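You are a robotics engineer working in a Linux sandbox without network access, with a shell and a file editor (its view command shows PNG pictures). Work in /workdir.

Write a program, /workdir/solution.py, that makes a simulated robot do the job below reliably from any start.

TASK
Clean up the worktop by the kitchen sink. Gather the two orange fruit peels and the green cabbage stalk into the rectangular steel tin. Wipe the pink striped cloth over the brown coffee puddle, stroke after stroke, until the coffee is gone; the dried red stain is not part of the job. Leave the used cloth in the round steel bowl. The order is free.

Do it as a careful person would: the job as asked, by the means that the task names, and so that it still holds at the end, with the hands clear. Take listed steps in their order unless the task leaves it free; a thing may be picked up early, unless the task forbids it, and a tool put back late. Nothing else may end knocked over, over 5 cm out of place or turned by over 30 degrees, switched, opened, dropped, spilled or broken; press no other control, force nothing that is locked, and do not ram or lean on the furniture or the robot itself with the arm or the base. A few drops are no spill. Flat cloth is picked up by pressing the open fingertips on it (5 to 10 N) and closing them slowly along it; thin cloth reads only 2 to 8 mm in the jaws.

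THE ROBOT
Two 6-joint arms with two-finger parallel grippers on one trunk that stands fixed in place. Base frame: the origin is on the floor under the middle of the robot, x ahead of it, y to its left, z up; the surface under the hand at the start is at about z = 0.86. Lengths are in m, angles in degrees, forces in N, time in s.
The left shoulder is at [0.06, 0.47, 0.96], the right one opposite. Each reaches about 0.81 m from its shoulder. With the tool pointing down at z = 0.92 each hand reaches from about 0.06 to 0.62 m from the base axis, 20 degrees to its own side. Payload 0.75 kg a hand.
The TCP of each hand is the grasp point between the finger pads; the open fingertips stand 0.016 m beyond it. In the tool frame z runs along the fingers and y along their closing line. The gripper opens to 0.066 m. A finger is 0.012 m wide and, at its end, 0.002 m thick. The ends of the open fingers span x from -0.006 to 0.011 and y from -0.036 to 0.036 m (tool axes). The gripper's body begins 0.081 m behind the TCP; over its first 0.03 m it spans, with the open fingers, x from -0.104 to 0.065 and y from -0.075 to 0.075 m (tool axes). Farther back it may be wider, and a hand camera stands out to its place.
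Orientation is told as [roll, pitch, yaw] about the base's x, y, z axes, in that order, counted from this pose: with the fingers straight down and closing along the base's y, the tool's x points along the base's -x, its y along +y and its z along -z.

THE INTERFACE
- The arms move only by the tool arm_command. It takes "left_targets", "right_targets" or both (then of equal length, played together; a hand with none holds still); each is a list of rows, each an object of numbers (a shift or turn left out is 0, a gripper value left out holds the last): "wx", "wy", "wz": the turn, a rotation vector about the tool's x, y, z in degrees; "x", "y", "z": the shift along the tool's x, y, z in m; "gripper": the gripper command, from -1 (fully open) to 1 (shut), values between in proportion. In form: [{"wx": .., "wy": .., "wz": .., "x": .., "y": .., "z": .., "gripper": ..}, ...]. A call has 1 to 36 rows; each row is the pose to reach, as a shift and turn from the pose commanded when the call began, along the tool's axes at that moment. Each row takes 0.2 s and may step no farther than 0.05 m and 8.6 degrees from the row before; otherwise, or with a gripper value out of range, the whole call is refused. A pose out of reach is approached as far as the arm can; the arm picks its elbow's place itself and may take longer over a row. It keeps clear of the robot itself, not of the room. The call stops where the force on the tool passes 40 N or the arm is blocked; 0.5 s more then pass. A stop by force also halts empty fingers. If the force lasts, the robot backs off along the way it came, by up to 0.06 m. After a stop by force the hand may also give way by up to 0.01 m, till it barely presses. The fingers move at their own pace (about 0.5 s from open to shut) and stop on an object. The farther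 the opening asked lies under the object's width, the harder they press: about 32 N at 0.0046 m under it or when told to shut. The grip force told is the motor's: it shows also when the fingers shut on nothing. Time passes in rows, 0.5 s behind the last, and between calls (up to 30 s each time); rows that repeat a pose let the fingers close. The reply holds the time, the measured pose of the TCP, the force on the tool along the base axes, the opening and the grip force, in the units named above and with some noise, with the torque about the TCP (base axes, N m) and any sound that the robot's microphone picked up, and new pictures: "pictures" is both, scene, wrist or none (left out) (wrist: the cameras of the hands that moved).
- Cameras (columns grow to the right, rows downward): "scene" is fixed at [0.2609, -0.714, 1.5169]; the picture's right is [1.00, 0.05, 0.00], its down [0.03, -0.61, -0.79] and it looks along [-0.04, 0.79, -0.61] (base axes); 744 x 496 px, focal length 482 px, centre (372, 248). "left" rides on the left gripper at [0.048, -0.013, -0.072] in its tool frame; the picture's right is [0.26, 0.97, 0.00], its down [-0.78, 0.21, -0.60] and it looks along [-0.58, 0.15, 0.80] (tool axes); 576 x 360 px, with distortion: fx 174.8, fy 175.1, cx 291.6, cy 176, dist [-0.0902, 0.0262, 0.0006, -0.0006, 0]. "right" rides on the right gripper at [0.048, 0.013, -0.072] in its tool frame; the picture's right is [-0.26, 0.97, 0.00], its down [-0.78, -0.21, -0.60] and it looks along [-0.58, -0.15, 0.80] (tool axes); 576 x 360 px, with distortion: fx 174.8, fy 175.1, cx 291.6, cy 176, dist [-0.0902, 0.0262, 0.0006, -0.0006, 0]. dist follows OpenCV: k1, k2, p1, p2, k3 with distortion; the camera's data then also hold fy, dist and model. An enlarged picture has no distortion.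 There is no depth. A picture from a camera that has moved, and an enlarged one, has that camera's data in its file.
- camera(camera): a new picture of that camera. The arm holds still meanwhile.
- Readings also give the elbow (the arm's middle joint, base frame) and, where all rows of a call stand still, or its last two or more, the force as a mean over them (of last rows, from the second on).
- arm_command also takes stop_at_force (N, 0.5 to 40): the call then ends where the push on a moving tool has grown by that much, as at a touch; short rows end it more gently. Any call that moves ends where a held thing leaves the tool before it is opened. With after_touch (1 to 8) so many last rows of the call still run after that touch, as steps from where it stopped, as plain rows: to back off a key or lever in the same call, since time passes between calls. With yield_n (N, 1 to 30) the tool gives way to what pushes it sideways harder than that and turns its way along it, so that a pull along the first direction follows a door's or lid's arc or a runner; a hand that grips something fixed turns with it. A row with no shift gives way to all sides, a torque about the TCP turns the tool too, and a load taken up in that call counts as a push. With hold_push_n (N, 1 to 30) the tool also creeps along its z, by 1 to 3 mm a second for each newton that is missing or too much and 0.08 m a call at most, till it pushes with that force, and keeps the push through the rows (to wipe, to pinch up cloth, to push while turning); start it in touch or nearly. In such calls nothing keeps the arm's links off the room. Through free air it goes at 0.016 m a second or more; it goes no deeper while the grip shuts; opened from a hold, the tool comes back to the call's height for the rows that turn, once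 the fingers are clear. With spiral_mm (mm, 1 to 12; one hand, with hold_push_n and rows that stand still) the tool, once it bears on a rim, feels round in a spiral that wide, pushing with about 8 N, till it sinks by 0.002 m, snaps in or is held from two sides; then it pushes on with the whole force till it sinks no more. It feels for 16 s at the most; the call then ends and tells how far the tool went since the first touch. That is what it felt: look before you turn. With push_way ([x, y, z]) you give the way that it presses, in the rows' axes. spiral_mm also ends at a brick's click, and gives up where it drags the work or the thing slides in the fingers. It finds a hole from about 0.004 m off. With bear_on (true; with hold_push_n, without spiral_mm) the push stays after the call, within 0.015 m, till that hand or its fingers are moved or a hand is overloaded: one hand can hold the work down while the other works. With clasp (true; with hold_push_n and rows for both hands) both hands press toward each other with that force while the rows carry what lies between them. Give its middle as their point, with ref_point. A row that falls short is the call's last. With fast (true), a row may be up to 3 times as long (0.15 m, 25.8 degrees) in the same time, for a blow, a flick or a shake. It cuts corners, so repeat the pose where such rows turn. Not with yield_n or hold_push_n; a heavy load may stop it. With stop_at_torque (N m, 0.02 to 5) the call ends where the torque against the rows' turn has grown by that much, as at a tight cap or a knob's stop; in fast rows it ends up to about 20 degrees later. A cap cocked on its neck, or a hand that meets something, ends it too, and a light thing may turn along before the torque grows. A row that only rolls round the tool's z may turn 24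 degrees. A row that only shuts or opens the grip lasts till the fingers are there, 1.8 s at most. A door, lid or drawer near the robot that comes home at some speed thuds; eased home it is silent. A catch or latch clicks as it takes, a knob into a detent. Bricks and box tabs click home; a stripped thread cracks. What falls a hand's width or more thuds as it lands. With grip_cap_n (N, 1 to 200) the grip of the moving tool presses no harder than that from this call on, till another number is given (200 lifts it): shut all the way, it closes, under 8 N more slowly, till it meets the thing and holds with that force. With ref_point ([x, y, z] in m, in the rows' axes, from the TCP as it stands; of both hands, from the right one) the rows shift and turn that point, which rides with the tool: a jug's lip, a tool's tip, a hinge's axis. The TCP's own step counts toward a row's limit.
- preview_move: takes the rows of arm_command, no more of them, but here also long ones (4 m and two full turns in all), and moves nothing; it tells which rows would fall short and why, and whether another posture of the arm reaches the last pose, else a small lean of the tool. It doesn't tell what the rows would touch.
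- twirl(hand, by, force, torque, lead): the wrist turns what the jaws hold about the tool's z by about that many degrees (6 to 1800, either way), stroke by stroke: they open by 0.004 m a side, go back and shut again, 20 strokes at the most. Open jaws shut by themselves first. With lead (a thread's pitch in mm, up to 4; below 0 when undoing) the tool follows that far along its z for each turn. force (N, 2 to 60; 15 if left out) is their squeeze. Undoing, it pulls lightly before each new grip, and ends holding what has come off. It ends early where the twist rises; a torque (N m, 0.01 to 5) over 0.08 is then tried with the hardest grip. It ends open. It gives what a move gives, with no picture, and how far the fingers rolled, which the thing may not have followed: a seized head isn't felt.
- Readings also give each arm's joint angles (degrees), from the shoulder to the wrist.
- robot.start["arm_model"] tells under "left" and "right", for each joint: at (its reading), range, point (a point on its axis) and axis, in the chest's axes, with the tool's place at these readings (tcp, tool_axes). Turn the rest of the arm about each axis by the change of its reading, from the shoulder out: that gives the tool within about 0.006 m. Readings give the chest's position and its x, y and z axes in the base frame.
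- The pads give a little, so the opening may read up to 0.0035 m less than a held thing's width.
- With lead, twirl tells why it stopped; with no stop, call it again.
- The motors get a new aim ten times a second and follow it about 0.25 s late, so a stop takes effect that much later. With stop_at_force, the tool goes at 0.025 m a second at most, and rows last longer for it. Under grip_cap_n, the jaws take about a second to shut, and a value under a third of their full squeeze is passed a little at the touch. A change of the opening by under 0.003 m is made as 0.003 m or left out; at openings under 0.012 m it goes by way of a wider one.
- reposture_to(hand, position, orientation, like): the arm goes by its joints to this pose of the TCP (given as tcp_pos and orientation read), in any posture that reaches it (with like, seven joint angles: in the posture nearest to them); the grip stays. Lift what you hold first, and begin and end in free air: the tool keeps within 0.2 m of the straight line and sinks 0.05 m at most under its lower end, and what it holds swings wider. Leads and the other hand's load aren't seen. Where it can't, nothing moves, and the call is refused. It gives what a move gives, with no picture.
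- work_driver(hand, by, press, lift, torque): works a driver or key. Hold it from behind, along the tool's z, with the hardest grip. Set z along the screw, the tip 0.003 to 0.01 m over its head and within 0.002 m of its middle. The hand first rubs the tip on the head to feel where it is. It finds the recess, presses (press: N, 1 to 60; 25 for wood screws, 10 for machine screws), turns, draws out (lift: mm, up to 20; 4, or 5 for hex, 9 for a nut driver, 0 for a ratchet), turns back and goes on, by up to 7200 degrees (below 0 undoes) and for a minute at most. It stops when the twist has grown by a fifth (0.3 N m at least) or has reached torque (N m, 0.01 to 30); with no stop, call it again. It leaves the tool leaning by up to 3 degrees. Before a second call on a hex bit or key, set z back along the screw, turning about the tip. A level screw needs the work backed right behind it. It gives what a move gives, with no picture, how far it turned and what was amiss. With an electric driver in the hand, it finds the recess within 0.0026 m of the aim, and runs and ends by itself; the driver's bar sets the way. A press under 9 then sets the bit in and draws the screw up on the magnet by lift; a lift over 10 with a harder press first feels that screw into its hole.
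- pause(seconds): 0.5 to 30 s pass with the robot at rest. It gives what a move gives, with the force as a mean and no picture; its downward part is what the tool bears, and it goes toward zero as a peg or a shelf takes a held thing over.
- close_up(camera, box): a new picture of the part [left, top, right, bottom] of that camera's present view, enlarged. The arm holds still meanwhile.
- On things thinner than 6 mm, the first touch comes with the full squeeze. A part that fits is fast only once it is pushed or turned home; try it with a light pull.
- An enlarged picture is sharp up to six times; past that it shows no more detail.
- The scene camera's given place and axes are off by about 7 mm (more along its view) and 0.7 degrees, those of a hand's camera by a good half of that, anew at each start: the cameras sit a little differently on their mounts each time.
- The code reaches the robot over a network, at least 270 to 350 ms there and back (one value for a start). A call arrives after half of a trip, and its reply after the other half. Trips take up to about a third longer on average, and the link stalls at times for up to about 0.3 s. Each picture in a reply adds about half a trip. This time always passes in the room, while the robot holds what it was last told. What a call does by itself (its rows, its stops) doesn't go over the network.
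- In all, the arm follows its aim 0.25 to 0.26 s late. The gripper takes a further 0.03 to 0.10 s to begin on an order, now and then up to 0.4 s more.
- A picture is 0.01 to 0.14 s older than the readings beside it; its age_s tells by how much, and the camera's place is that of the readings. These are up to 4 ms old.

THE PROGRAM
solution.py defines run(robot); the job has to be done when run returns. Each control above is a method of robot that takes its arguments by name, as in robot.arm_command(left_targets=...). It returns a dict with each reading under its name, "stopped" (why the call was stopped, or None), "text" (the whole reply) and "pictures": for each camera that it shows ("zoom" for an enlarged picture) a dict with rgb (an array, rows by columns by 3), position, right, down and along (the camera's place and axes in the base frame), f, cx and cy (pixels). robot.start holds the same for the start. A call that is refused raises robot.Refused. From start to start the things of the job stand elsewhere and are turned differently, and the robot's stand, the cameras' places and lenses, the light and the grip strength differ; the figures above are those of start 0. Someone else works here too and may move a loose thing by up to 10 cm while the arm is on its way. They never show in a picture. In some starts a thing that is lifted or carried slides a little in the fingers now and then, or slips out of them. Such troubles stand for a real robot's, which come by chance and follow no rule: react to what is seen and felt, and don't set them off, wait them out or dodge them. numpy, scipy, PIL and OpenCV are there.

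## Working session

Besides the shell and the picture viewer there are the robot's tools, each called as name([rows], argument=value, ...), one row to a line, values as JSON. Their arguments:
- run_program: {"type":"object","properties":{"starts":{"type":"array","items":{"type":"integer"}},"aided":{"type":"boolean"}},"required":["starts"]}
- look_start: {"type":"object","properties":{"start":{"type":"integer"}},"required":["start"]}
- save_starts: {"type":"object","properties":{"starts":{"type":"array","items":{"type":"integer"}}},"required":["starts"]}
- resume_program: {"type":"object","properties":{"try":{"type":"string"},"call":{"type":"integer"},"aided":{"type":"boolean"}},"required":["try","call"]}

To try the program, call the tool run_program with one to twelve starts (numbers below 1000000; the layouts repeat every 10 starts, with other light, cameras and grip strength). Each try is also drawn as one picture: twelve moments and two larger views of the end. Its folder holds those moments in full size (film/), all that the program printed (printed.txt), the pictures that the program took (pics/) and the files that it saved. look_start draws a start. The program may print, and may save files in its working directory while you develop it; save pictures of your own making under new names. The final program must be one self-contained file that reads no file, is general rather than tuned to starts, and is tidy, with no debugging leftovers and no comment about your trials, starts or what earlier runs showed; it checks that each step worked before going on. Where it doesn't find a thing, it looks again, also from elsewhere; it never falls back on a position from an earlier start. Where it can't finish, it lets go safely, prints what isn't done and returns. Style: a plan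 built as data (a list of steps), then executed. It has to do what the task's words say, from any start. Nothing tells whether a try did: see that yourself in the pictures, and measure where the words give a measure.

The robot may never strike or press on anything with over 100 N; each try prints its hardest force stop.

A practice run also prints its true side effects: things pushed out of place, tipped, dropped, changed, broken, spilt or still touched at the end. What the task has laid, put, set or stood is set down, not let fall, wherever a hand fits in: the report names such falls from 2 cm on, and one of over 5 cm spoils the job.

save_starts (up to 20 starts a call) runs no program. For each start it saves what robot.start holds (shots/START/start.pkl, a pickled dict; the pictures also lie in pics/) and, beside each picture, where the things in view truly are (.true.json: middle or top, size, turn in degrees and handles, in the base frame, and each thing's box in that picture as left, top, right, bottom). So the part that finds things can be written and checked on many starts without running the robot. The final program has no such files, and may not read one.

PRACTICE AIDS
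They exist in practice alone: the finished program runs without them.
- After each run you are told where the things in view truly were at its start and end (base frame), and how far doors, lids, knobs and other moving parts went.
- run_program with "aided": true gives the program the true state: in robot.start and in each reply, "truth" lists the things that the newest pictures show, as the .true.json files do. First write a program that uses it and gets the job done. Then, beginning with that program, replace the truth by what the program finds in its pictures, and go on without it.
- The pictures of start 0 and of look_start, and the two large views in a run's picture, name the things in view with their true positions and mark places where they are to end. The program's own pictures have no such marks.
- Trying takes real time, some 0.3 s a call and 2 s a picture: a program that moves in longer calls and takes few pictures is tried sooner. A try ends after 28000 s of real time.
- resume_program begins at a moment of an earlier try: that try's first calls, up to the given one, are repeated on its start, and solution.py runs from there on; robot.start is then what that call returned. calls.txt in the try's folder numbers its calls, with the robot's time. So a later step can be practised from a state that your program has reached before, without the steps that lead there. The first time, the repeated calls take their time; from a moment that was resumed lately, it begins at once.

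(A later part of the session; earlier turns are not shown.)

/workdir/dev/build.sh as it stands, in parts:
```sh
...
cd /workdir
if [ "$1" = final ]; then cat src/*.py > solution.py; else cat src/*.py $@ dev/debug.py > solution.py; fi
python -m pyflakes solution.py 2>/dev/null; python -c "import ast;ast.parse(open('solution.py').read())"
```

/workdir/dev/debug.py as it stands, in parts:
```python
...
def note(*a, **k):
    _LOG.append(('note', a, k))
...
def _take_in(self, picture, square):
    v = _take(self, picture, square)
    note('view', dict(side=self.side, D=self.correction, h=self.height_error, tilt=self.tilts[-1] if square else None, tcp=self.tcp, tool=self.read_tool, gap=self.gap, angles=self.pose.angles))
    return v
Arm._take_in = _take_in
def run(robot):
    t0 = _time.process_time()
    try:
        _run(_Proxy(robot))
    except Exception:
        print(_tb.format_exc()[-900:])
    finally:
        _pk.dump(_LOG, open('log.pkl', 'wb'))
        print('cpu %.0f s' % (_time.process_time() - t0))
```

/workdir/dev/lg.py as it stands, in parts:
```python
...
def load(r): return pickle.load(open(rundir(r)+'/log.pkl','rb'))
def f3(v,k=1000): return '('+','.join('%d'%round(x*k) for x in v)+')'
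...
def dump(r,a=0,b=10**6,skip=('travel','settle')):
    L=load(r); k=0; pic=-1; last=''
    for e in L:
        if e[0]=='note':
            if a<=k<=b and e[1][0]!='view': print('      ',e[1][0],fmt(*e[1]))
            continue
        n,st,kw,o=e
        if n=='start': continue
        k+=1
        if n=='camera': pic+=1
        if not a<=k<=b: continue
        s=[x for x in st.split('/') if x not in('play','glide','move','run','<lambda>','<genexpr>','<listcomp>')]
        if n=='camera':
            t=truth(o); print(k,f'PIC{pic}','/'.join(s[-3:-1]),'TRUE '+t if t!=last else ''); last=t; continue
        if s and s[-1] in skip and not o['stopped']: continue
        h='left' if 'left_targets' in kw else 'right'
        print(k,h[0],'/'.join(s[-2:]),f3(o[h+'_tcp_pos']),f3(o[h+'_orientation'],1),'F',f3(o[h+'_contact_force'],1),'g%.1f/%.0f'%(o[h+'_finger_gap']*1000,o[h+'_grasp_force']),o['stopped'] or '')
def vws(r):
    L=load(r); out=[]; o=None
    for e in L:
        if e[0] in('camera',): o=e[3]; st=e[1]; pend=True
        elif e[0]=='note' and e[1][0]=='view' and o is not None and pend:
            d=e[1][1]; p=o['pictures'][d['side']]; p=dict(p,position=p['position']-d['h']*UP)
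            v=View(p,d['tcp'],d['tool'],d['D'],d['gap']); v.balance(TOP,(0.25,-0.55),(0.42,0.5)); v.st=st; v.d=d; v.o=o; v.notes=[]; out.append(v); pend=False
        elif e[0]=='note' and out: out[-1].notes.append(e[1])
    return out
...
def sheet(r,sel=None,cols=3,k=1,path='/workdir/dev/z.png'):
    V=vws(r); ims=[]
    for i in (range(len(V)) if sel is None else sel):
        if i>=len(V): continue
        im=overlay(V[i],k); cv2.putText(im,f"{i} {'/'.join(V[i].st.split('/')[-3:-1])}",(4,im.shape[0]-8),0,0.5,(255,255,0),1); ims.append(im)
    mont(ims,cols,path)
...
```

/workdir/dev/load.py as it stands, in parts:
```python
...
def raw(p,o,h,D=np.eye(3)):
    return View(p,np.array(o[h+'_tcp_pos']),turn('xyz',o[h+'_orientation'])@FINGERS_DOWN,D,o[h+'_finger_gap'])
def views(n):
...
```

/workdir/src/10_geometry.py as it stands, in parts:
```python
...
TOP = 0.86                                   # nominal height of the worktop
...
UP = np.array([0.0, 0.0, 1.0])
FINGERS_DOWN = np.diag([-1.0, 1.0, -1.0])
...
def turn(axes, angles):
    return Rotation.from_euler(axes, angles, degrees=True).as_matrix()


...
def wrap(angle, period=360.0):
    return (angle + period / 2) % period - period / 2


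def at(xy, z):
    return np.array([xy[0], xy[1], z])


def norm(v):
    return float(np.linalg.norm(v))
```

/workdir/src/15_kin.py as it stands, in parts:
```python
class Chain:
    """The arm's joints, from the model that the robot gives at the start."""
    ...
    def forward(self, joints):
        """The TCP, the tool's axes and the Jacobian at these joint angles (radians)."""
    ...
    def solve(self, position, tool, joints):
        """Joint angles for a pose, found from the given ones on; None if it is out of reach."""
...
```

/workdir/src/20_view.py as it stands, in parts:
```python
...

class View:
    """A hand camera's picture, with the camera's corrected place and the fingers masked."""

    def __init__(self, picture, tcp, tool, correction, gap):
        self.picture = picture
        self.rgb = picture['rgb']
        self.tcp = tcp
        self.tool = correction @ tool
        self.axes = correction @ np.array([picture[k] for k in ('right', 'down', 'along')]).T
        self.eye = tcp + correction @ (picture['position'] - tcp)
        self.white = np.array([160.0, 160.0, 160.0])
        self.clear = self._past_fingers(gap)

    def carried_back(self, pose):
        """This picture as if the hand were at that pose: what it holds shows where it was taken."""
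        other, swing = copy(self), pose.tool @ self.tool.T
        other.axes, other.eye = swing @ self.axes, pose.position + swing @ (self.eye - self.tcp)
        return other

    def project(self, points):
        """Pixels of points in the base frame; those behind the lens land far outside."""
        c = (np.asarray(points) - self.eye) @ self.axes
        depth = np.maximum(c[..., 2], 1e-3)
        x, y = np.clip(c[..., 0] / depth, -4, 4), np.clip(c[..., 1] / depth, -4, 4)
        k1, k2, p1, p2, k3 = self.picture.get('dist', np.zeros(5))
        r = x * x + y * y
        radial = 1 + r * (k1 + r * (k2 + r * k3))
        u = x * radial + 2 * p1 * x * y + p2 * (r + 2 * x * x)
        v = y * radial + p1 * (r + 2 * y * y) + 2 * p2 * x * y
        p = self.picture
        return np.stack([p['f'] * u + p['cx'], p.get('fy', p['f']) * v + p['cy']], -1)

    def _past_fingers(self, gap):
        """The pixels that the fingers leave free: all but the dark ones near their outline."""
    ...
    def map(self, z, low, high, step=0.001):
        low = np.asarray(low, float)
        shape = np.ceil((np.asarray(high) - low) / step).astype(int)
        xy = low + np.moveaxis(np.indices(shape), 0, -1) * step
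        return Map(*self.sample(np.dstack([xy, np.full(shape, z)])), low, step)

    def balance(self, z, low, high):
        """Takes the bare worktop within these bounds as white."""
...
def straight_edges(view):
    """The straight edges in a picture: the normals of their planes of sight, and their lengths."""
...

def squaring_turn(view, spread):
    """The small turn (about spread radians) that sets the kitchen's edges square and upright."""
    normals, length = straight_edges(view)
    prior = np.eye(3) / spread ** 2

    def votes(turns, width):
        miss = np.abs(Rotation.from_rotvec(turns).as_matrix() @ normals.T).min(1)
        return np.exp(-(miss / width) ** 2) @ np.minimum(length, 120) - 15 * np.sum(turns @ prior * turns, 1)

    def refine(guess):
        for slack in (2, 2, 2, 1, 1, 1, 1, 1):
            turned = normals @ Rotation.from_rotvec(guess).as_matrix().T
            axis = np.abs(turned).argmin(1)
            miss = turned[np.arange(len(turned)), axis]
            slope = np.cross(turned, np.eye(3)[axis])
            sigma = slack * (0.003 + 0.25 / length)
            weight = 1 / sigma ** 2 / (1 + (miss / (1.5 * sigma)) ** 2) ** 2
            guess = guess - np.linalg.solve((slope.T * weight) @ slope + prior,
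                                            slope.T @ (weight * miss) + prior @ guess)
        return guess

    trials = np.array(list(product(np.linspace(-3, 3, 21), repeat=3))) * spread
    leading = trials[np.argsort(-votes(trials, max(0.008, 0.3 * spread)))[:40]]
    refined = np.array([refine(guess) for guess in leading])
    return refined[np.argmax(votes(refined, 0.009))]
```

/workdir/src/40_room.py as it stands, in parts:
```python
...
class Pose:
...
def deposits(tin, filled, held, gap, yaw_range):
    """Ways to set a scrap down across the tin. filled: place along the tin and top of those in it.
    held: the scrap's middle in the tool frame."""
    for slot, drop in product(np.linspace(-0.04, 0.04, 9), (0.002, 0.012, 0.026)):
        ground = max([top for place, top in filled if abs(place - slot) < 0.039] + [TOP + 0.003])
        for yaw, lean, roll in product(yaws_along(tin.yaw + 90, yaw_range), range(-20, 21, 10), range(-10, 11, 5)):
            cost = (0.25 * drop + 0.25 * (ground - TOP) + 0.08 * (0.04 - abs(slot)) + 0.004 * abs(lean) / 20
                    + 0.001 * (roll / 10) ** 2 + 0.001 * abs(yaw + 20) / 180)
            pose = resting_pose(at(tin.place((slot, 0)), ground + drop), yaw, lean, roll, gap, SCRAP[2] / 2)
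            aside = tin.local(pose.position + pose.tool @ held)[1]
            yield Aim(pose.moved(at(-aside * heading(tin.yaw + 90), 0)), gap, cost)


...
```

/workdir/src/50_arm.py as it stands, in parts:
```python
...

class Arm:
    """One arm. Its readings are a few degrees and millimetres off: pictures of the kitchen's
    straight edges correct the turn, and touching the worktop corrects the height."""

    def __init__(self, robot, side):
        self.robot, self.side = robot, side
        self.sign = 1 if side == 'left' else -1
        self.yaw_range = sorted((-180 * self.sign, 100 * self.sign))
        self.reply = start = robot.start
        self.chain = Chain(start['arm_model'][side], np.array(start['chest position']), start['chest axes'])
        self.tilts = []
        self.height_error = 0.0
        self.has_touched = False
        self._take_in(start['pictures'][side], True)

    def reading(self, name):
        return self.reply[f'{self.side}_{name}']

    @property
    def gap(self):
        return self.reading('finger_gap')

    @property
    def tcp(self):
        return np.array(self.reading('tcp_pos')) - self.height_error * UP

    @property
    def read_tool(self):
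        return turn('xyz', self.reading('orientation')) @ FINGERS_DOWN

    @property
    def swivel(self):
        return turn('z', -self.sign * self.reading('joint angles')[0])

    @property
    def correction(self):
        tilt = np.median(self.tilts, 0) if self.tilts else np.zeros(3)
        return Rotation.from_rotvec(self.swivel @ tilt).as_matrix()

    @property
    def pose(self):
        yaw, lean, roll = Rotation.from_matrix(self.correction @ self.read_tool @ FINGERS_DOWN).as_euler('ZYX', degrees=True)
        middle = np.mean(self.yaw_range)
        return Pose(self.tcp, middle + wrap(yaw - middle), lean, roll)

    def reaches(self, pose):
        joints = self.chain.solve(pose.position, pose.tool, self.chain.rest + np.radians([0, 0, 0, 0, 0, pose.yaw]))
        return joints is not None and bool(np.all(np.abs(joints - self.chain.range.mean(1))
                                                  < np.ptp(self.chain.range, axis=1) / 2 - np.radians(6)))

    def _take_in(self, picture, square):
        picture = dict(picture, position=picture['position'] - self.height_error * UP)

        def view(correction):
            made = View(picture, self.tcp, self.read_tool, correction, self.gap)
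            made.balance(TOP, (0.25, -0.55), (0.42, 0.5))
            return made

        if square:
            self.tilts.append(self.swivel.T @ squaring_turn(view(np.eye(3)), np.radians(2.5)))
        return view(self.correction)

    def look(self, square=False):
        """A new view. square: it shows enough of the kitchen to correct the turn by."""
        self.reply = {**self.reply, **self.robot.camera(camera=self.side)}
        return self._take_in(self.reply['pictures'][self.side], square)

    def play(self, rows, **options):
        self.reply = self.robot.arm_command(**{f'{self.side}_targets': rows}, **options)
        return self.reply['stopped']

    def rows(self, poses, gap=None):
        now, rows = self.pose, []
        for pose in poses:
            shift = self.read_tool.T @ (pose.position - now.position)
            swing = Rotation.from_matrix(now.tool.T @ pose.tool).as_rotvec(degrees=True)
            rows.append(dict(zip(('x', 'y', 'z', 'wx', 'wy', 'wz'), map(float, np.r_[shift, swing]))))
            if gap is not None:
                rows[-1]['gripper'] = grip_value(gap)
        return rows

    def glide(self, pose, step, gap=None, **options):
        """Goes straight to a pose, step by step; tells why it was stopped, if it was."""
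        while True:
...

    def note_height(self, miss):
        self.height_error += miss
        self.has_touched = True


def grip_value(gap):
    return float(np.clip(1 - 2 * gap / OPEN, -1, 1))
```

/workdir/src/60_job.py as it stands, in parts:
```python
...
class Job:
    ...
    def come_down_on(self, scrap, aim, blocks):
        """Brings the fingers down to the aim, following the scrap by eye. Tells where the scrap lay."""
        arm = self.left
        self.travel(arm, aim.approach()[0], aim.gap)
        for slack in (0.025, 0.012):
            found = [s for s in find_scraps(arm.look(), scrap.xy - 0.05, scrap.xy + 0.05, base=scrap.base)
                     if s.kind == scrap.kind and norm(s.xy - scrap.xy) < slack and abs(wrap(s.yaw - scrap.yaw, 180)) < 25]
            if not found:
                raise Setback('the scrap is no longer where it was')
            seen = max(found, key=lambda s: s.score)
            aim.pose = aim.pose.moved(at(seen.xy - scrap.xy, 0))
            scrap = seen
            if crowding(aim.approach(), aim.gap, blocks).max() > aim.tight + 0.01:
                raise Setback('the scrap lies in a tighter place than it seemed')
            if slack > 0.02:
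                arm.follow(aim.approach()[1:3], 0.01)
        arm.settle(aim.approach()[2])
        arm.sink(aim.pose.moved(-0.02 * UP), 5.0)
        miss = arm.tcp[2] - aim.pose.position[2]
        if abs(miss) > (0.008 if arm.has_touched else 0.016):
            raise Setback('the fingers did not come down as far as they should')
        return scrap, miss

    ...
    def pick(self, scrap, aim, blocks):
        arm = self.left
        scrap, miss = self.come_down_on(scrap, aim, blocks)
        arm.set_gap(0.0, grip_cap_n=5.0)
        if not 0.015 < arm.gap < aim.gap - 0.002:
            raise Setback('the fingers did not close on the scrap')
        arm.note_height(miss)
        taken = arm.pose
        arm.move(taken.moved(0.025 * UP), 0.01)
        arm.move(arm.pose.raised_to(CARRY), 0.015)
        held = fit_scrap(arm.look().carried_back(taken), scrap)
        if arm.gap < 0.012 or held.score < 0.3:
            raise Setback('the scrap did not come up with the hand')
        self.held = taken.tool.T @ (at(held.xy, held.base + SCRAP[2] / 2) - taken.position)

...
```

```bash
cd /workdir && python dev/lg.py 4 10 110
```

```text
10 PIC3 next_scrap/look_from TRUE p(270,118,867)-103.0 T(351,287,890)119.0 s(334,104,867)-90.0 p(420,122,867)-114.0 C(353,-203,861) B(337,-38,880)179.0
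       find_tin (349,288)31° s0.52
       find_bowl (342,-5)5° s0.21
       find_scraps p(422,123)67° s0.85 p(271,119)78° s0.86 s(335,105)89° s0.78
       best_aim (270,117,876) -102,0,0 c0.5 t0.0
12 PIC4 pick/come_down_on 
       find_scraps p(262,119)78° s0.89
13 l come_down_on/follow (263,116,900) (-3,-3,-100) F (2,-1,5) g50.0/0 
14 PIC5 pick/come_down_on 
       find_scraps p(263,118)81° s0.88
15 l come_down_on/sink (262,117,881) (-3,-3,-100) F (-5,6,-2) g50.0/0 stopped in row 7 (left hand): the force on the tool changed by as much as was asked; the commanded pose now lies on the row's line, as far along as the tool got
16 l come_down_on/sink (262,117,880) (-3,-3,-99) F (1,-4,0) g49.8/0 stopped in row 4 (left hand): the force on the tool changed by as much as was asked; the commanded pose now lies on the row's line, as far along as the tool got
17 l pick/set_gap (261,118,880) (-3,-2,-100) F (0,0,0) g29.0/5 
18 l gather_scrap/pick (259,121,892) (-5,-1,-100) F (-1,1,-10) g29.0/5 
19 l gather_scrap/pick (262,117,989) (-5,-1,-100) F (1,-1,-8) g29.0/5 
20 PIC6 gather_scrap/pick TRUE p(266,120,976)-108.0^2 T(351,287,890)119.0 s(334,104,867)-90.0 p(420,122,867)-114.0 C(353,-203,861) B(337,-38,880)179.0
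       best_aim (326,270,883) -59,0,-5 c2.5 t1.5
22 PIC7 deposit/tin_again TRUE p(325,273,1027)-65.0^6 T(351,287,890)119.0 s(334,104,867)-90.0 p(420,122,867)-114.0 C(353,-203,861) B(337,-38,880)179.0
       find_tin (347,283)28° s0.42
23 l gather_scrap/deposit (322,269,976) (-8,-4,-58) F (3,-1,6) g29.0/5 
24 PIC8 deposit/tin_again TRUE p(322,274,962)-67.0^4 T(351,287,890)119.0 s(334,104,867)-90.0 p(420,122,867)-114.0 C(353,-203,861) B(337,-38,880)179.0
       find_tin (345,280)29° s0.38
25 l settle/follow (322,263,965) (-9,-2,-58) F (1,0,7) g29.0/5 
26 l deposit/sink (321,263,887) (-9,-2,-58) F (2,1,9) g29.0/5 
27 l deposit/set_gap (321,263,885) (-9,-2,-58) F (-2,2,7) g38.0/0 
28 l gather_scrap/deposit (319,264,985) (-10,0,-58) F (1,-1,-9) g38.0/0 
29 l gather_scrap/set_gap (320,264,986) (-10,0,-58) F (0,-1,-10) g66.0/0 
31 PIC9 next_scrap/look_from TRUE p(318,267,871)-69.0 T(350,286,890)118.0 s(334,104,867)-90.0 p(420,122,867)-114.0 C(353,-203,861) B(337,-38,880)179.0
       find_tin (349,287)28° s0.57
       find_bowl (339,-3)3° s0.21
       find_scraps p(419,123)68° s0.80 s(333,106)90° s0.75
       best_aim (333,103,876) -90,0,0 c0.4 t0.0
33 PIC10 pick/come_down_on 
       find_scraps s(329,106)89° s0.83
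34 l come_down_on/follow (333,101,909) (-3,-3,-88) F (1,-3,7) g50.0/0 
35 PIC11 pick/come_down_on 
       find_scraps s(329,106)88° s0.80
36 l settle/follow (329,103,902) (-3,-3,-87) F (2,-3,5) g50.0/0 
37 l come_down_on/sink (328,104,880) (-4,-3,-87) F (-5,6,-2) g50.0/0 stopped in row 9 (left hand): the force on the tool changed by as much as was asked; the commanded pose now lies on the row's line, as far along as the tool got
38 l come_down_on/sink (329,103,880) (-3,-3,-88) F (3,-5,1) g49.9/0 stopped in row 4 (left hand): the force on the tool changed by as much as was asked; the commanded pose now lies on the row's line, as far along as the tool got
39 l pick/set_gap (327,105,881) (-4,-2,-87) F (-6,5,-1) g29.0/6 
40 l gather_scrap/pick (325,108,891) (-5,-1,-88) F (-1,0,-10) g29.0/6 
41 l gather_scrap/pick (328,104,989) (-5,-1,-87) F (2,-1,-9) g29.0/5 
42 PIC12 gather_scrap/pick TRUE p(318,267,871)-69.0 T(350,286,890)118.0 s(330,104,976)-93.0^2 p(420,122,867)-114.0 C(353,-203,861) B(337,-38,880)179.0
       best_aim (375,300,883) -62,0,5 c2.5 t0.0
45 PIC13 deposit/tin_again TRUE p(318,267,871)-69.0 T(350,286,890)118.0 s(375,302,1026)-64.0^5 p(420,122,867)-114.0 C(353,-203,861) B(337,-38,880)179.0
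       find_tin (344,284)30° s0.39
46 l gather_scrap/deposit (369,302,976) (2,-4,-57) F (6,-2,6) g29.0/6 
47 PIC14 deposit/tin_again TRUE p(318,267,871)-69.0 T(350,286,890)118.0 s(372,304,965)-63.0^7 p(420,122,867)-114.0 C(353,-203,861) B(337,-38,880)179.0
       find_tin (346,282)31° s0.33
48 l settle/follow (372,296,965) (1,-3,-56) F (1,0,7) g29.0/6 
49 l deposit/sink (372,295,887) (1,-2,-56) F (2,-1,7) g29.0/5 
50 l deposit/set_gap (371,295,885) (1,-2,-56) F (-4,3,3) g38.0/0 
51 l gather_scrap/deposit (370,297,984) (0,0,-56) F (1,0,-8) g38.0/0 
52 l gather_scrap/set_gap (371,297,986) (0,0,-56) F (5,-3,-5) g66.0/0 
54 PIC15 next_scrap/look_from TRUE p(318,267,871)-69.0 T(350,286,890)118.0 s(373,296,871)-64.0 p(420,122,867)-114.0 C(353,-203,861) B(337,-38,880)179.0
       find_tin (348,287)28° s0.59
       find_bowl (340,-4)4° s0.21
       find_scraps p(419,123)68° s0.80
       best_aim (414,119,883) 68,-30,-10 c6.2 t29.3
       best_aim (413,118,892) -45,-40,30 c8.8 t0.3
56 PIC16 draw_out/come_down_on 
       find_scraps p(417,130)69° s0.61
57 l come_down_on/follow (411,124,921) (24,-39,-39) F (0,-3,6) g0.0/0 
58 PIC17 draw_out/come_down_on 
       find_scraps p(414,133)61° s0.53
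59 l settle/follow (409,129,917) (25,-38,-39) F (1,-4,5) g0.0/0 
60 l come_down_on/sink (409,126,888) (25,-39,-39) F (0,2,-1) g0.0/0 stopped in row 11 (left hand): the force on the tool changed by as much as was asked; the commanded pose now lies on the row's line, as far along as the tool got
61 l come_down_on/sink (408,126,888) (24,-39,-39) F (-2,4,0) g0.0/0 stopped in row 3 (left hand): the force on the tool changed by as much as was asked; the commanded pose now lies on the row's line, as far along as the tool got
62 l  (408,128,974) (25,-38,-39) F (1,0,-9) g0.0/0 
63 l gather_scrap/set_gap (403,123,976) (24,-38,-39) F (-1,-6,-8) g65.3/0 
65 PIC18 next_scrap/look_from 
       find_tin (347,287)29° s0.58
       find_bowl (342,-3)1° s0.20
       find_scraps p(420,124)68° s0.83
       best_aim (415,119,883) 68,-30,-10 c6.2 t29.0
       best_aim (414,118,892) -45,-40,30 c8.8 t0.8
67 PIC19 draw_out/come_down_on 
       find_scraps p(417,130)67° s0.68
68 l come_down_on/follow (410,124,921) (25,-39,-39) F (0,-3,7) g0.0/8 
69 PIC20 draw_out/come_down_on 
       find_scraps p(414,133)60° s0.54
70 l settle/follow (407,128,918) (24,-38,-39) F (2,-4,4) g0.0/8 
71 l come_down_on/sink (410,126,887) (25,-40,-39) F (0,4,-1) g0.0/8 stopped in row 11 (left hand): the force on the tool changed by as much as was asked; the commanded pose now lies on the row's line, as far along as the tool got
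72 l come_down_on/sink (410,127,888) (24,-40,-39) F (-2,5,-1) g0.0/8 stopped in row 3 (left hand): the force on the tool changed by as much as was asked; the commanded pose now lies on the row's line, as far along as the tool got
73 l  (409,128,975) (25,-38,-39) F (1,-1,-9) g0.0/8 
74 l gather_scrap/set_gap (404,123,976) (24,-38,-38) F (-4,1,-11) g65.1/0 
76 PIC21 next_scrap/look_from 
       find_tin (349,287)28° s0.54
       find_bowl (342,-3)1° s0.19
       find_scraps p(420,124)68° s0.81
       best_aim (415,119,883) 68,-30,-10 c6.2 t28.9
       best_aim (414,118,892) -45,-40,30 c8.8 t0.8
78 PIC22 draw_out/come_down_on 
       find_scraps p(417,130)68° s0.66
79 l come_down_on/follow (412,125,921) (25,-38,-39) F (0,-2,7) g0.0/8 
80 PIC23 draw_out/come_down_on 
       find_scraps p(414,133)61° s0.52
81 l settle/follow (409,128,918) (24,-39,-39) F (1,-3,6) g0.0/8 
82 l come_down_on/sink (410,127,888) (24,-40,-39) F (2,-2,0) g0.0/8 stopped in row 11 (left hand): the force on the tool changed by as much as was asked; the commanded pose now lies on the row's line, as far along as the tool got
83 l come_down_on/sink (410,127,888) (25,-40,-39) F (-1,1,-1) g0.0/8 stopped in row 3 (left hand): the force on the tool changed by as much as was asked; the commanded pose now lies on the row's line, as far along as the tool got
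84 l  (409,128,975) (25,-37,-39) F (1,0,-10) g0.0/8 
85 l gather_scrap/set_gap (404,123,975) (24,-38,-39) F (-4,-1,-10) g65.1/0 
87 PIC24 next_scrap/look_from 
       find_tin (348,287)29° s0.56
       find_bowl (343,-4)3° s0.21
       find_scraps p(420,124)68° s0.81
       best_aim (415,119,883) 68,-30,-10 c6.2 t29.4
       best_aim (414,119,892) -45,-40,30 c8.8 t1.2
89 PIC25 draw_out/come_down_on 
       find_scraps p(417,130)68° s0.65
90 l come_down_on/follow (412,123,921) (25,-39,-39) F (0,-3,6) g0.0/7 
91 PIC26 draw_out/come_down_on 
       find_scraps p(414,133)62° s0.53
92 l settle/follow (407,129,917) (25,-38,-38) F (2,-5,4) g0.0/7 
93 l come_down_on/sink (409,126,887) (25,-39,-40) F (0,1,-1) g0.0/7 stopped in row 11 (left hand): the force on the tool changed by as much as was asked; the commanded pose now lies on the row's line, as far along as the tool got
94 l come_down_on/sink (409,126,888) (25,-39,-39) F (-2,6,-1) g0.0/7 stopped in row 3 (left hand): the force on the tool changed by as much as was asked; the commanded pose now lies on the row's line, as far along as the tool got
95 l  (409,127,975) (25,-38,-39) F (1,0,-10) g0.0/8 
96 l gather_scrap/set_gap (404,122,976) (24,-38,-39) F (-2,-4,-10) g65.2/0 
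98 PIC27 next_scrap/look_from 
       find_tin (349,287)28° s0.56
       find_bowl (320,-20)-1° s0.26
       find_scraps p(420,124)67° s0.82
       best_aim (415,119,883) 67,-30,-10 c6.2 t29.7
       best_aim (414,118,892) -45,-40,30 c8.8 t1.0
100 PIC28 draw_out/come_down_on 
       find_scraps p(417,130)67° s0.65
101 l come_down_on/follow (412,124,922) (24,-39,-38) F (1,-3,6) g0.0/10 
102 PIC29 draw_out/come_down_on 
       find_scraps p(415,133)61° s0.53
103 l settle/follow (409,129,916) (25,-38,-39) F (3,-6,4) g0.0/9 
104 l come_down_on/sink (410,126,888) (24,-39,-39) F (1,-2,0) g0.0/10 stopped in row 11 (left hand): the force on the tool changed by as much as was asked; the commanded pose now lies on the row's line, as far along as the tool got
105 l come_down_on/sink (410,128,888) (24,-40,-38) F (-2,5,-1) g0.0/9 stopped in row 3 (left hand): the force on the tool changed by as much as was asked; the commanded pose now lies on the row's line, as far along as the tool got
106 l  (409,128,974) (24,-37,-39) F (1,0,-9) g0.0/9 
```

```bash
cd /workdir && python -c "
import sys; sys.path.insert(0,'dev')
from lg import *
sheet(4,[7,8,13,14,16,17],3,1)"; ls runs/008_start4/film
```

```text
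00_0s.png
01_19s.png
02_32s.png
03_49s.png
04_68s.png
05_82s.png
06_101s.png
07_115s.png
08_138s.png
09_165s.png
10_183s.png
11_211s.png
```

View /workdir/dev/z.png

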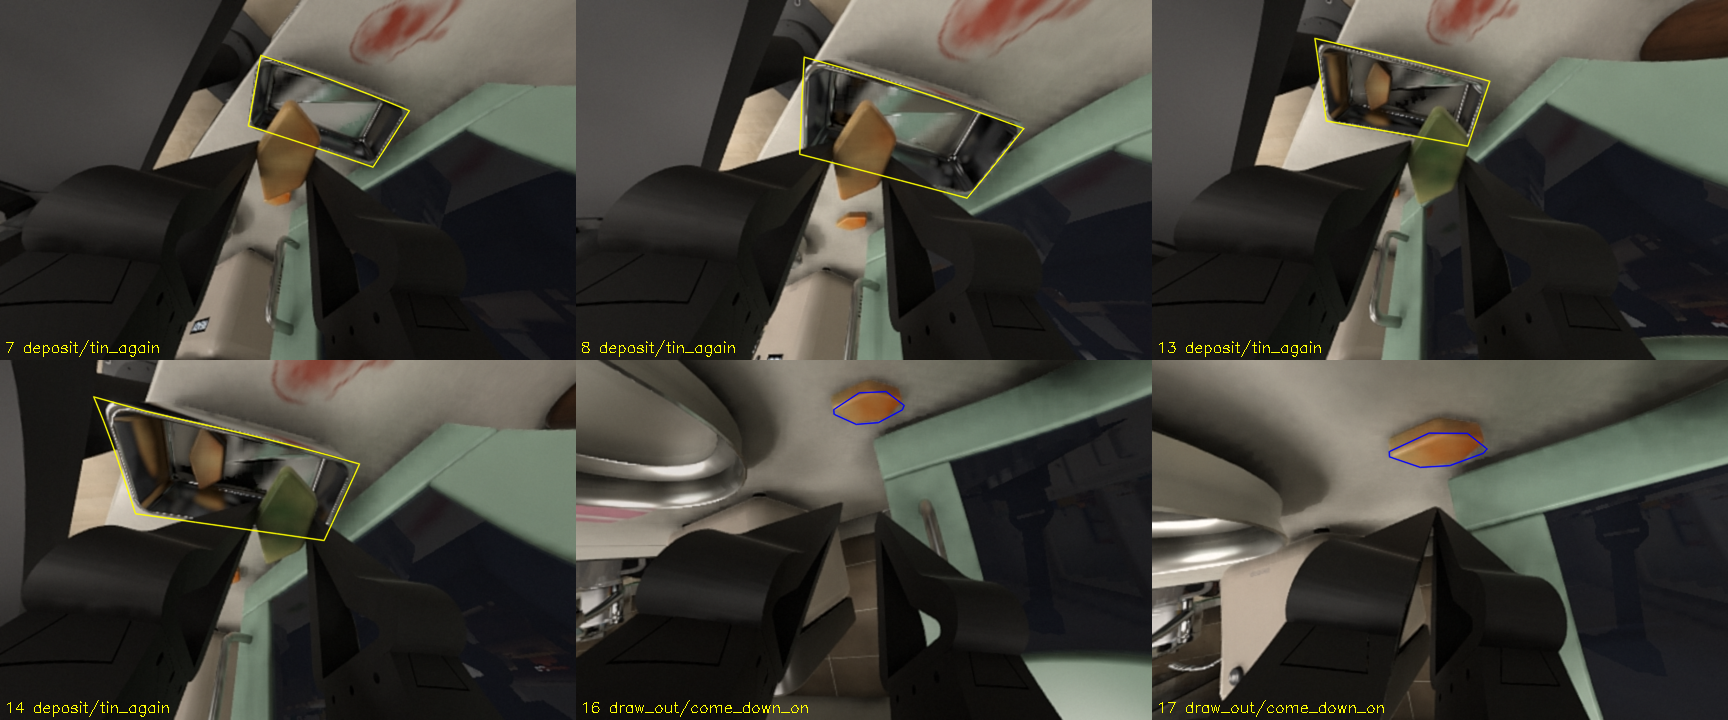

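```bash
cd /workdir && cat > dev/joff.py <<'EOF'
import sys; sys.path.insert(0,'/workdir/dev')
from lg import *
from scipy.optimize import least_squares
def gather(runs):
    D=[]
    for r in runs:
        L=load(r); s=L[0][3]; ch=Chain(s['arm_model']['left'],np.array(s['chest position']),s['chest axes'])
        for i,v in enumerate(vws(r)):
            if v.d['side']!='left': continue
            q=np.radians(L and v.o.get('left_joint angles') or [0]*7)[ch.used] if 'left_joint angles' in v.o else ch.solve(v.d['tcp']+v.d['h']*UP,v.d['tool'],ch.rest+np.radians([0,0,0,0,0,v.d['angles'][0]]))
            J=ch.forward(q)[2]
            w=squaring_turn(v,np.radians(1.5))+Rotation.from_matrix(v.d['D']).as_rotvec()
            n,l=straight_edges(v)
            obs=[]
            for nm,res in v.notes:
                if nm=='find_scraps':
                    for x in res:
                        t=min([t for t in v.o['truth'] if t['name'] in('fruit peel','cabbage stalk')],key=lambda t:norm(np.array(t['centre'][:2])-x['xy']))
                        if x['score']>0.5: obs.append((at(x['xy'],0.867),np.array(t['centre'])))
                if nm=='find_tin' and res['score']>0.36:
                    t=[t for t in v.o['truth'] if t['name']=='steel loaf tin'][0]; obs.append((at(res['xy'],0.92),at(t['centre'],0.92)))
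            D.append(dict(v=v,J=J,w=w,obs=obs,i=i,r=r,q=q))
    return D
if __name__=='__main__':
    D=gather(sys.argv[1:])
    def res(x,show=False):
        out=[]
        for d in D:
            v=d['v']; w=d['J'][3:]@x[:6]; dp=d['J'][:3]@x[:6]+x[6:9]*FREE; Dm=Rotation.from_rotvec(w).as_matrix()
            e=d['w']-w; out+=list(e/0.008)
            tcp=v.tcp+v.d['h']*UP
            eye=tcp+dp+Dm@v.d['D'].T@(v.eye-v.tcp)+Dm@v.d['tool']@x[9:12]
            es=[]
            for P,T in d['obs']:
                ray=Dm@v.d['D'].T@(P-v.eye); hit=eye+ray*(T[2]-eye[2])/ray[2]; out+=list((hit-T)[:2]/0.003); es.append(f3((hit-T)[:2]))
            if show: print(d['i'],v.d['angles'].round(),np.degrees(e).round(1),'dp',f3(dp),*es)
        return np.r_[out,x[:6]/0.06,x[6:9]/0.02,x[9:12]/0.003]
    for FREE in (0,1):
        f=least_squares(res,np.zeros(12),loss='soft_l1'); print(FREE,f.cost,np.degrees(f.x[:6]).round(2),f3(f.x[6:]))
    FREE=0; f=least_squares(res,np.zeros(12),loss='soft_l1'); res(f.x,True)
EOF
python dev/joff.py 008_start4 | head -24
```

```text
0 55.741207041721836 [ 1.48  1.33 -1.63 -4.26  0.41 -2.14] (0,0,0,8,-1,0)
1 45.17082386803528 [ 0.88  0.91 -1.41 -4.33  0.42 -2.68] (-6,-7,-6,5,3,-2)
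0 [-15. -15.   1.] [-0.1 -0.2 -0.3] dp (6,-5,1)
1 [-15. -13.  -1.] [-0.1 -0.1 -0.2] dp (1,-3,-3) (-22,-14) (0,1) (0,2) (-1,1)
2 [-15. -11.   2.] [-0.1 -0.1  0.1] dp (9,-2,2) (-2,-3) (2,0) (2,0) (1,0)
3 [-15. -14.  -1.] [-0.   0.1 -0. ] dp (7,-3,1) (-2,-1) (2,0) (1,0) (1,0)
4 [-102.   -0.    0.] [ 0.3 -0.6  0.5] dp (6,-3,-2) (-1,6)
5 [-103.   -0.    0.] [ 0.  -0.3  0.5] dp (5,-4,-3) (0,5)
6 [-102.    2.   -2.] [0.2 0.2 0.4] dp (7,-3,-2)
7 [-60.   1.  -6.] [ 0.1 -0.4  0.2] dp (8,2,-2) (1,3)
8 [-61.  -1.  -4.] [ 0.1 -0.5  0.3] dp (8,2,-2) (-1,0)
9 [-15. -15.  -1.] [ 0.1 -0.2 -0.1] dp (7,-3,2) (1,1) (2,0) (1,0)
10 [-90.   1.  -1.] [ 0.  -0.5  0.4] dp (5,-2,-3) (0,7)
11 [-90.  -0.   0.] [ 0.2 -0.8  0.3] dp (5,-3,-4) (0,7)
12 [-90.   2.  -2.] [ 0.2 -0.6  0.3] dp (6,-2,-3)
13 [-61.   1.   4.] [ 0.1 -0.7  0.2] dp (8,2,0) (-2,6)
14 [-60.  -1.   6.] [ 0.1 -0.4  0.2] dp (9,1,0)
15 [-15. -16.  -2.] [-0.1 -0.3 -0.1] dp (7,-4,2) (0,2) (2,0)
16 [-44. -40.  29.] [0.2 0.5 0.1] dp (3,-14,7) (2,-1)
17 [-45. -40.  30.] [ 0.3 -1.7  0.2] dp (3,-15,6) (-1,-1)
18 [-15. -13.   1.] [ 0.  -0.4 -0.2] dp (7,-3,1) (-1,2) (1,0)
19 [-43. -42.  28.] [ 0.1  0.  -0.5] dp (3,-14,8) (1,-1)
20 [-45. -40.  30.] [ 0.4 -1.4  0.4] dp (3,-15,6) (-1,-1)
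21 [-15. -13.   1.] [-0.  -0.2 -0.1] dp (7,-3,1) (1,1) (1,0)
```

```bash
cd /workdir && python - <<'EOF'
p='src/20_view.py'; s=open(p).read()
old=s[s.index("class View:"):s.index("    def project(self")]
new='''class View:
    """A hand camera's picture, with the fingers masked."""

    def __init__(self, picture, tcp, tool, gap):
        self.picture, self.rgb = picture, picture['rgb']
        self.tcp, self.tool = tcp, tool
        self.eye = np.array(picture['position'])
        self.axes = np.array([picture[k] for k in ('right', 'down', 'along')]).T
        self.white = np.array([160.0, 160.0, 160.0])
        self.clear = self._past_fingers(gap)

    def as_from(self, tcp, tool):
        """The same picture, taken to have been made with the hand there."""
        other, swing = copy(self), tool @ self.tool.T
        other.tcp, other.tool = tcp, tool
        other.axes, other.eye = swing @ self.axes, tcp + swing @ (self.eye - self.tcp)
        return other

'''
s=s.replace(old,new); open(p,'w').write(s)

p='src/50_arm.py'; s=open(p).read()
old=s[s.index("class Arm:"):s.index("    def play(")]
new='''class Arm:
    """One arm. Each joint reads a little off, which puts the hand some degrees and millimetres out.
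    The offsets are worked out from the kitchen's straight edges in pictures and from touching the worktop."""

    def __init__(self, robot, side):
        self.robot, self.side = robot, side
        self.sign = 1 if side == 'left' else -1
        self.yaw_range = sorted((-180 * self.sign, 100 * self.sign))
        self.reply = start = robot.start
        self.chain = Chain(start['arm_model'][side], np.array(start['chest position']), start['chest axes'])
        self.offsets = np.zeros(7)      # of the six joints, and of all heights
        self.clues = [(slope, 0.0, 0.006, False) for slope in self.slopes()[:3]]
        self.has_touched = False
        self._take_in(start['pictures'][side], square=True)

    def reading(self, name):
        return self.reply[f'{self.side}_{name}']

    @property
    def gap(self):
        return self.reading('finger_gap')

    @property
    def read_tool(self):
        return turn('xyz', self.reading('orientation')) @ FINGERS_DOWN

    def slopes(self):
        """How the offsets shift (three rows) and turn (three rows) the hand in this posture."""
        jacobian = self.chain.forward(np.radians(self.reading('joint angles'))[self.chain.used])[2]
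        return np.c_[jacobian, [0, 0, 1, 0, 0, 0]]

    @property
    def pose(self):
        error = self.slopes() @ self.offsets
        tool = Rotation.from_rotvec(error[3:]).as_matrix() @ self.read_tool
        yaw, lean, roll = Rotation.from_matrix(tool @ FINGERS_DOWN).as_euler('ZYX', degrees=True)
        middle = np.mean(self.yaw_range)
        return Pose(self.reading('tcp_pos') + error[:3], middle + wrap(yaw - middle), lean, roll)

    @property
    def tcp(self):
        return self.pose.position

    def _learn(self, clues):
        """Fits the offsets to all clues: slope, error, its spread, and whether it may be plain wrong."""
        self.clues += clues
        slope, error, spread, doubtful = map(np.array, zip(*self.clues))
        prior, weight = np.diag(1 / np.array([0.06] * 6 + [0.004]) ** 2), 1 / spread ** 2
        for _ in range(10):
            self.offsets = np.linalg.solve((slope.T * weight) @ slope + prior, slope.T @ (weight * error))
            weight = 1 / (spread ** 2 + doubtful * (slope @ self.offsets - error) ** 2)

    def note_touch(self, miss):
        """The hand bears on the worktop, yet seems so much higher than that."""
        slope = self.slopes()[2]
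        self._learn([(slope, slope @ self.offsets - miss, 0.0015, False)])
        self.has_touched = True

    def reaches(self, pose):
        joints = self.chain.solve(pose.position, pose.tool, self.chain.rest + np.radians([0, 0, 0, 0, 0, pose.yaw]))
        low, high = self.chain.range.T
        return joints is not None and min(*(joints - low), *(high - joints)) > np.radians(6)

    def _take_in(self, picture, square):
        view = View(picture, np.array(self.reading('tcp_pos')), self.read_tool, self.gap)
        view.balance(TOP, (0.25, -0.55), (0.42, 0.5))
        if square:
            self._learn([(slope, error, 0.01, True) for slope, error in zip(self.slopes()[3:], squaring_turn(view))])
        return view.as_from(self.tcp, self.pose.tool)

    def look(self, square=False):
        """A new view. square: it shows enough of the kitchen to learn the hand's turn from."""
        self.reply = {**self.reply, **self.robot.camera(camera=self.side)}
        return self._take_in(self.reply['pictures'][self.side], square)

'''
s=s.replace(old,new)
old=s[s.index("    def note_height"):s.index("def grip_value")]
s=s.replace(old,"\n")
open(p,'w').write(s)

p='src/20_view.py'; s=open(p).read()
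s=s.replace("def squaring_turn(view, spread):","def squaring_turn(view, spread=0.044):")
open(p,'w').write(s)

p='src/60_job.py'; s=open(p).read()
s=s.replace("arm.note_height(miss)","arm.note_touch(miss)").replace("carried_back(taken)","as_from(taken.position, taken.tool)")
s=s.replace("if abs(miss) > (0.008 if arm.has_touched else 0.016):","if miss > (0.009 if arm.has_touched else 0.016):")
open(p,'w').write(s)
p='src/40_room.py'; s=open(p).read()
s=s.replace("[TOP + 0.003])","[TOP + 0.004])")
open(p,'w').write(s)

p='dev/debug.py'; s=open(p).read()
old=s[s.index("    note('view'"):s.index("    return v\n")]
s=s.replace(old,"    note('view', dict(side=self.side, off=self.offsets, true=(v.tcp, v.tool), white=v.white, tcp=np.array(self.reading('tcp_pos')), tool=self.read_tool, gap=self.gap, angles=self.pose.angles))\n")
s=s.replace("def run(robot):\n    t0","""_touch = Arm.note_touch
def _note_touch(self, miss):
    _touch(self, miss); note('touch', f'miss {miss*1000:.1f} offsets {np.degrees(self.offsets[:6]).round(1)} {self.offsets[6]*1000:.1f}')
Arm.note_touch = _note_touch
def run(robot):
    t0""")
open(p,'w').write(s)
p='dev/lg.py'; s=open(p).read()
old=s[s.index("; p=dict(p,position"):s.index("; v.st=st")]
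s=s.replace(old,"\n            v=View(p,d['tcp'],d['tool'],d['gap']).as_from(*d['true']); v.white=d['white']")
s=s.replace("o['stopped'] or '')","(o['stopped'] or '').split(';')[0].replace('the force on the tool changed by as much as was asked','force').replace('stopped in ',''))")
open(p,'w').write(s)
p='dev/load.py'; s=open(p).read()
s=s.replace("    return View(p,np.array(o[h+'_tcp_pos']),turn('xyz',o[h+'_orientation'])@FINGERS_DOWN,D,o[h+'_finger_gap'])","    v=View(p,np.array(o[h+'_tcp_pos']),turn('xyz',o[h+'_orientation'])@FINGERS_DOWN,o[h+'_finger_gap']); return v.as_from(v.tcp,D@v.tool)")
open(p,'w').write(s)
EOF
dev/build.sh
```

```text
(no output)
```

run_program(starts=[4], aided=true)

```text
start 4: the program ran to its end; ended at 436 s after 226 calls; force stops 5, the hardest at 40 N; side effects: none; picture: runs/009_start4/film.png
truly, at the start (base frame, m): fruit peel middle [0.27, 0.118, 0.867], turned -103.0 degrees; steel loaf tin middle [0.351, 0.287, 0.89], turned 119.0 degrees; cabbage stalk middle [0.334, 0.104, 0.867], turned -90.0 degrees; fruit peel middle [0.42, 0.122, 0.867], turned -114.0 degrees; dish cloth middle [0.353, -0.203, 0.861], its own corners [[0.279, -0.123, 0.861], [0.274, -0.272, 0.862], [0.424, -0.28, 0.861], [0.428, -0.13, 0.862]], 100% lying open; scrap bowl middle [0.337, -0.038, 0.88], turned 179.0 degrees; UV steriliser start button middle [0.473, 0.16, 1.175], slid to -0.0 (shut 0.0, open 0.002); food waste dryer start button middle [0.468, -0.23, 1.03], slid to -0.0 (shut 0.0, open 0.002); steriliser door middle [0.466, 0.276, 1.009], turned to 0.0 degrees (shut 0.0, open 100.0); food waste dryer lid middle [0.598, -0.17, 1.124], turned to -0.0 degrees (shut 0.0, open 95.0); food waste dryer middle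 [0.6, -0.17, 0.97], turned -90.0 degrees; dishwasher program dial middle [0.256, -0.098, 0.737], turned to 0.0 degrees (shut 0.0, open 240.0); UV steriliser middle [0.615, 0.28, 1.035], turned -90.0 degrees
truly, at the end (base frame, m): fruit peel middle [0.31, 0.262, 0.871], turned -69.0 degrees; steel loaf tin middle [0.348, 0.284, 0.89], turned 118.0 degrees; cabbage stalk middle [0.379, 0.298, 0.871], turned -65.0 degrees; fruit peel middle [0.42, 0.121, 0.867], turned -114.0 degrees; dish cloth middle [0.353, -0.203, 0.861], its own corners [[0.279, -0.123, 0.861], [0.274, -0.272, 0.862], [0.424, -0.28, 0.861], [0.428, -0.13, 0.862]], 100% lying open; scrap bowl middle [0.337, -0.038, 0.88], turned 179.0 degrees; steriliser door middle [0.466, 0.276, 1.009], turned to 0.0 degrees (shut 0.0, open 100.0); UV steriliser start button middle [0.473, 0.16, 1.175], slid to -0.0 (shut 0.0, open 0.002); food waste dryer start button middle [0.468, -0.23, 1.03], slid to -0.0 (shut 0.0, open 0.002); UV steriliser middle [0.615, 0.28, 1.035], turned -90.0 degrees; food waste dryer middle [0.6, -0.17, 0.97], turned -90.0 degrees; cutlery drawer middle [0.461, 0.361, 0.718], slid to 0.0 (shut 0.0, open 0.39); dishwasher program dial middle [0.256, -0.098, 0.737], turned to 0.0 degrees (shut 0.0, open 240.0); food waste dryer lid middle [0.598, -0.17, 1.124], turned to -0.0 degrees (shut 0.0, open 95.0); UV steriliser cord middle [0.807, 0.095, 0.89]; UV steriliser plug middle [0.838, 0.06, 1.0], turned -90.0 degrees
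truly, parts that move: UV steriliser start button slides from 0 (shut) to 2 (open) mm: -0 at the start, -0 to -0 on the way, -0 at the end; food waste dryer start button slides from 0 (shut) to 2 (open) mm: -0 at the start, -0 to -0 on the way, -0 at the end; steriliser door turns from 0 (shut) to 100 (open) degrees: 0 at the start, 0 to 0 on the way, 0 at the end; food waste dryer lid turns from 0 (shut) to 95 (open) degrees: -0 at the start, -0 to -0 on the way, -0 at the end; dishwasher program dial turns from 0 (shut) to 240 (open) degrees: 0 at the start, 0 to 0 on the way, 0 at the end; dishwasher start button slides from 0 (shut) to 2 (open) mm: -0 at the start, -0 to -0 on the way, -0 at the end; dial turns from 0 (shut) to 355 (open) degrees: 0 at the start, 0 to 0 on the way, 0 at the end; cutlery drawer slides from 0 (shut) to 390 (open) mm: 0 at the start, 0 to 0 on the way, 0 at the end
gather the third scrap: the left hand was stopped: stopped in row 6 (left hand): the force on the tool passed its limit at 40 N (the readings are from after the stop); the commanded pose is now the measured one
gather the third scrap: the left hand was stopped: stopped in row 6 (left hand): the force on the tool passed its limit at 40 N (the readings are from after the stop); the commanded pose is now the measured one
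gather the third scrap: the left hand was stopped: stopped in row 5 (left hand): the force on the tool passed its limit at 40 N (the readings are from after the stop); the commanded pose is now the measured one
gather the third scrap: the left hand was stopped: stopped in row 6 (left hand): the force on the tool passed its limit at 40 N (the readings are from after the stop); the commanded pose is now the measured one
gather the third scrap: the left hand was stopped: stopped in row 6 (left hand): the force on the tool passed its limit at 40 N (the readings are from after the stop); the commanded pose is now the measured one
Not done: gather the third scrap
cpu 26 s
```

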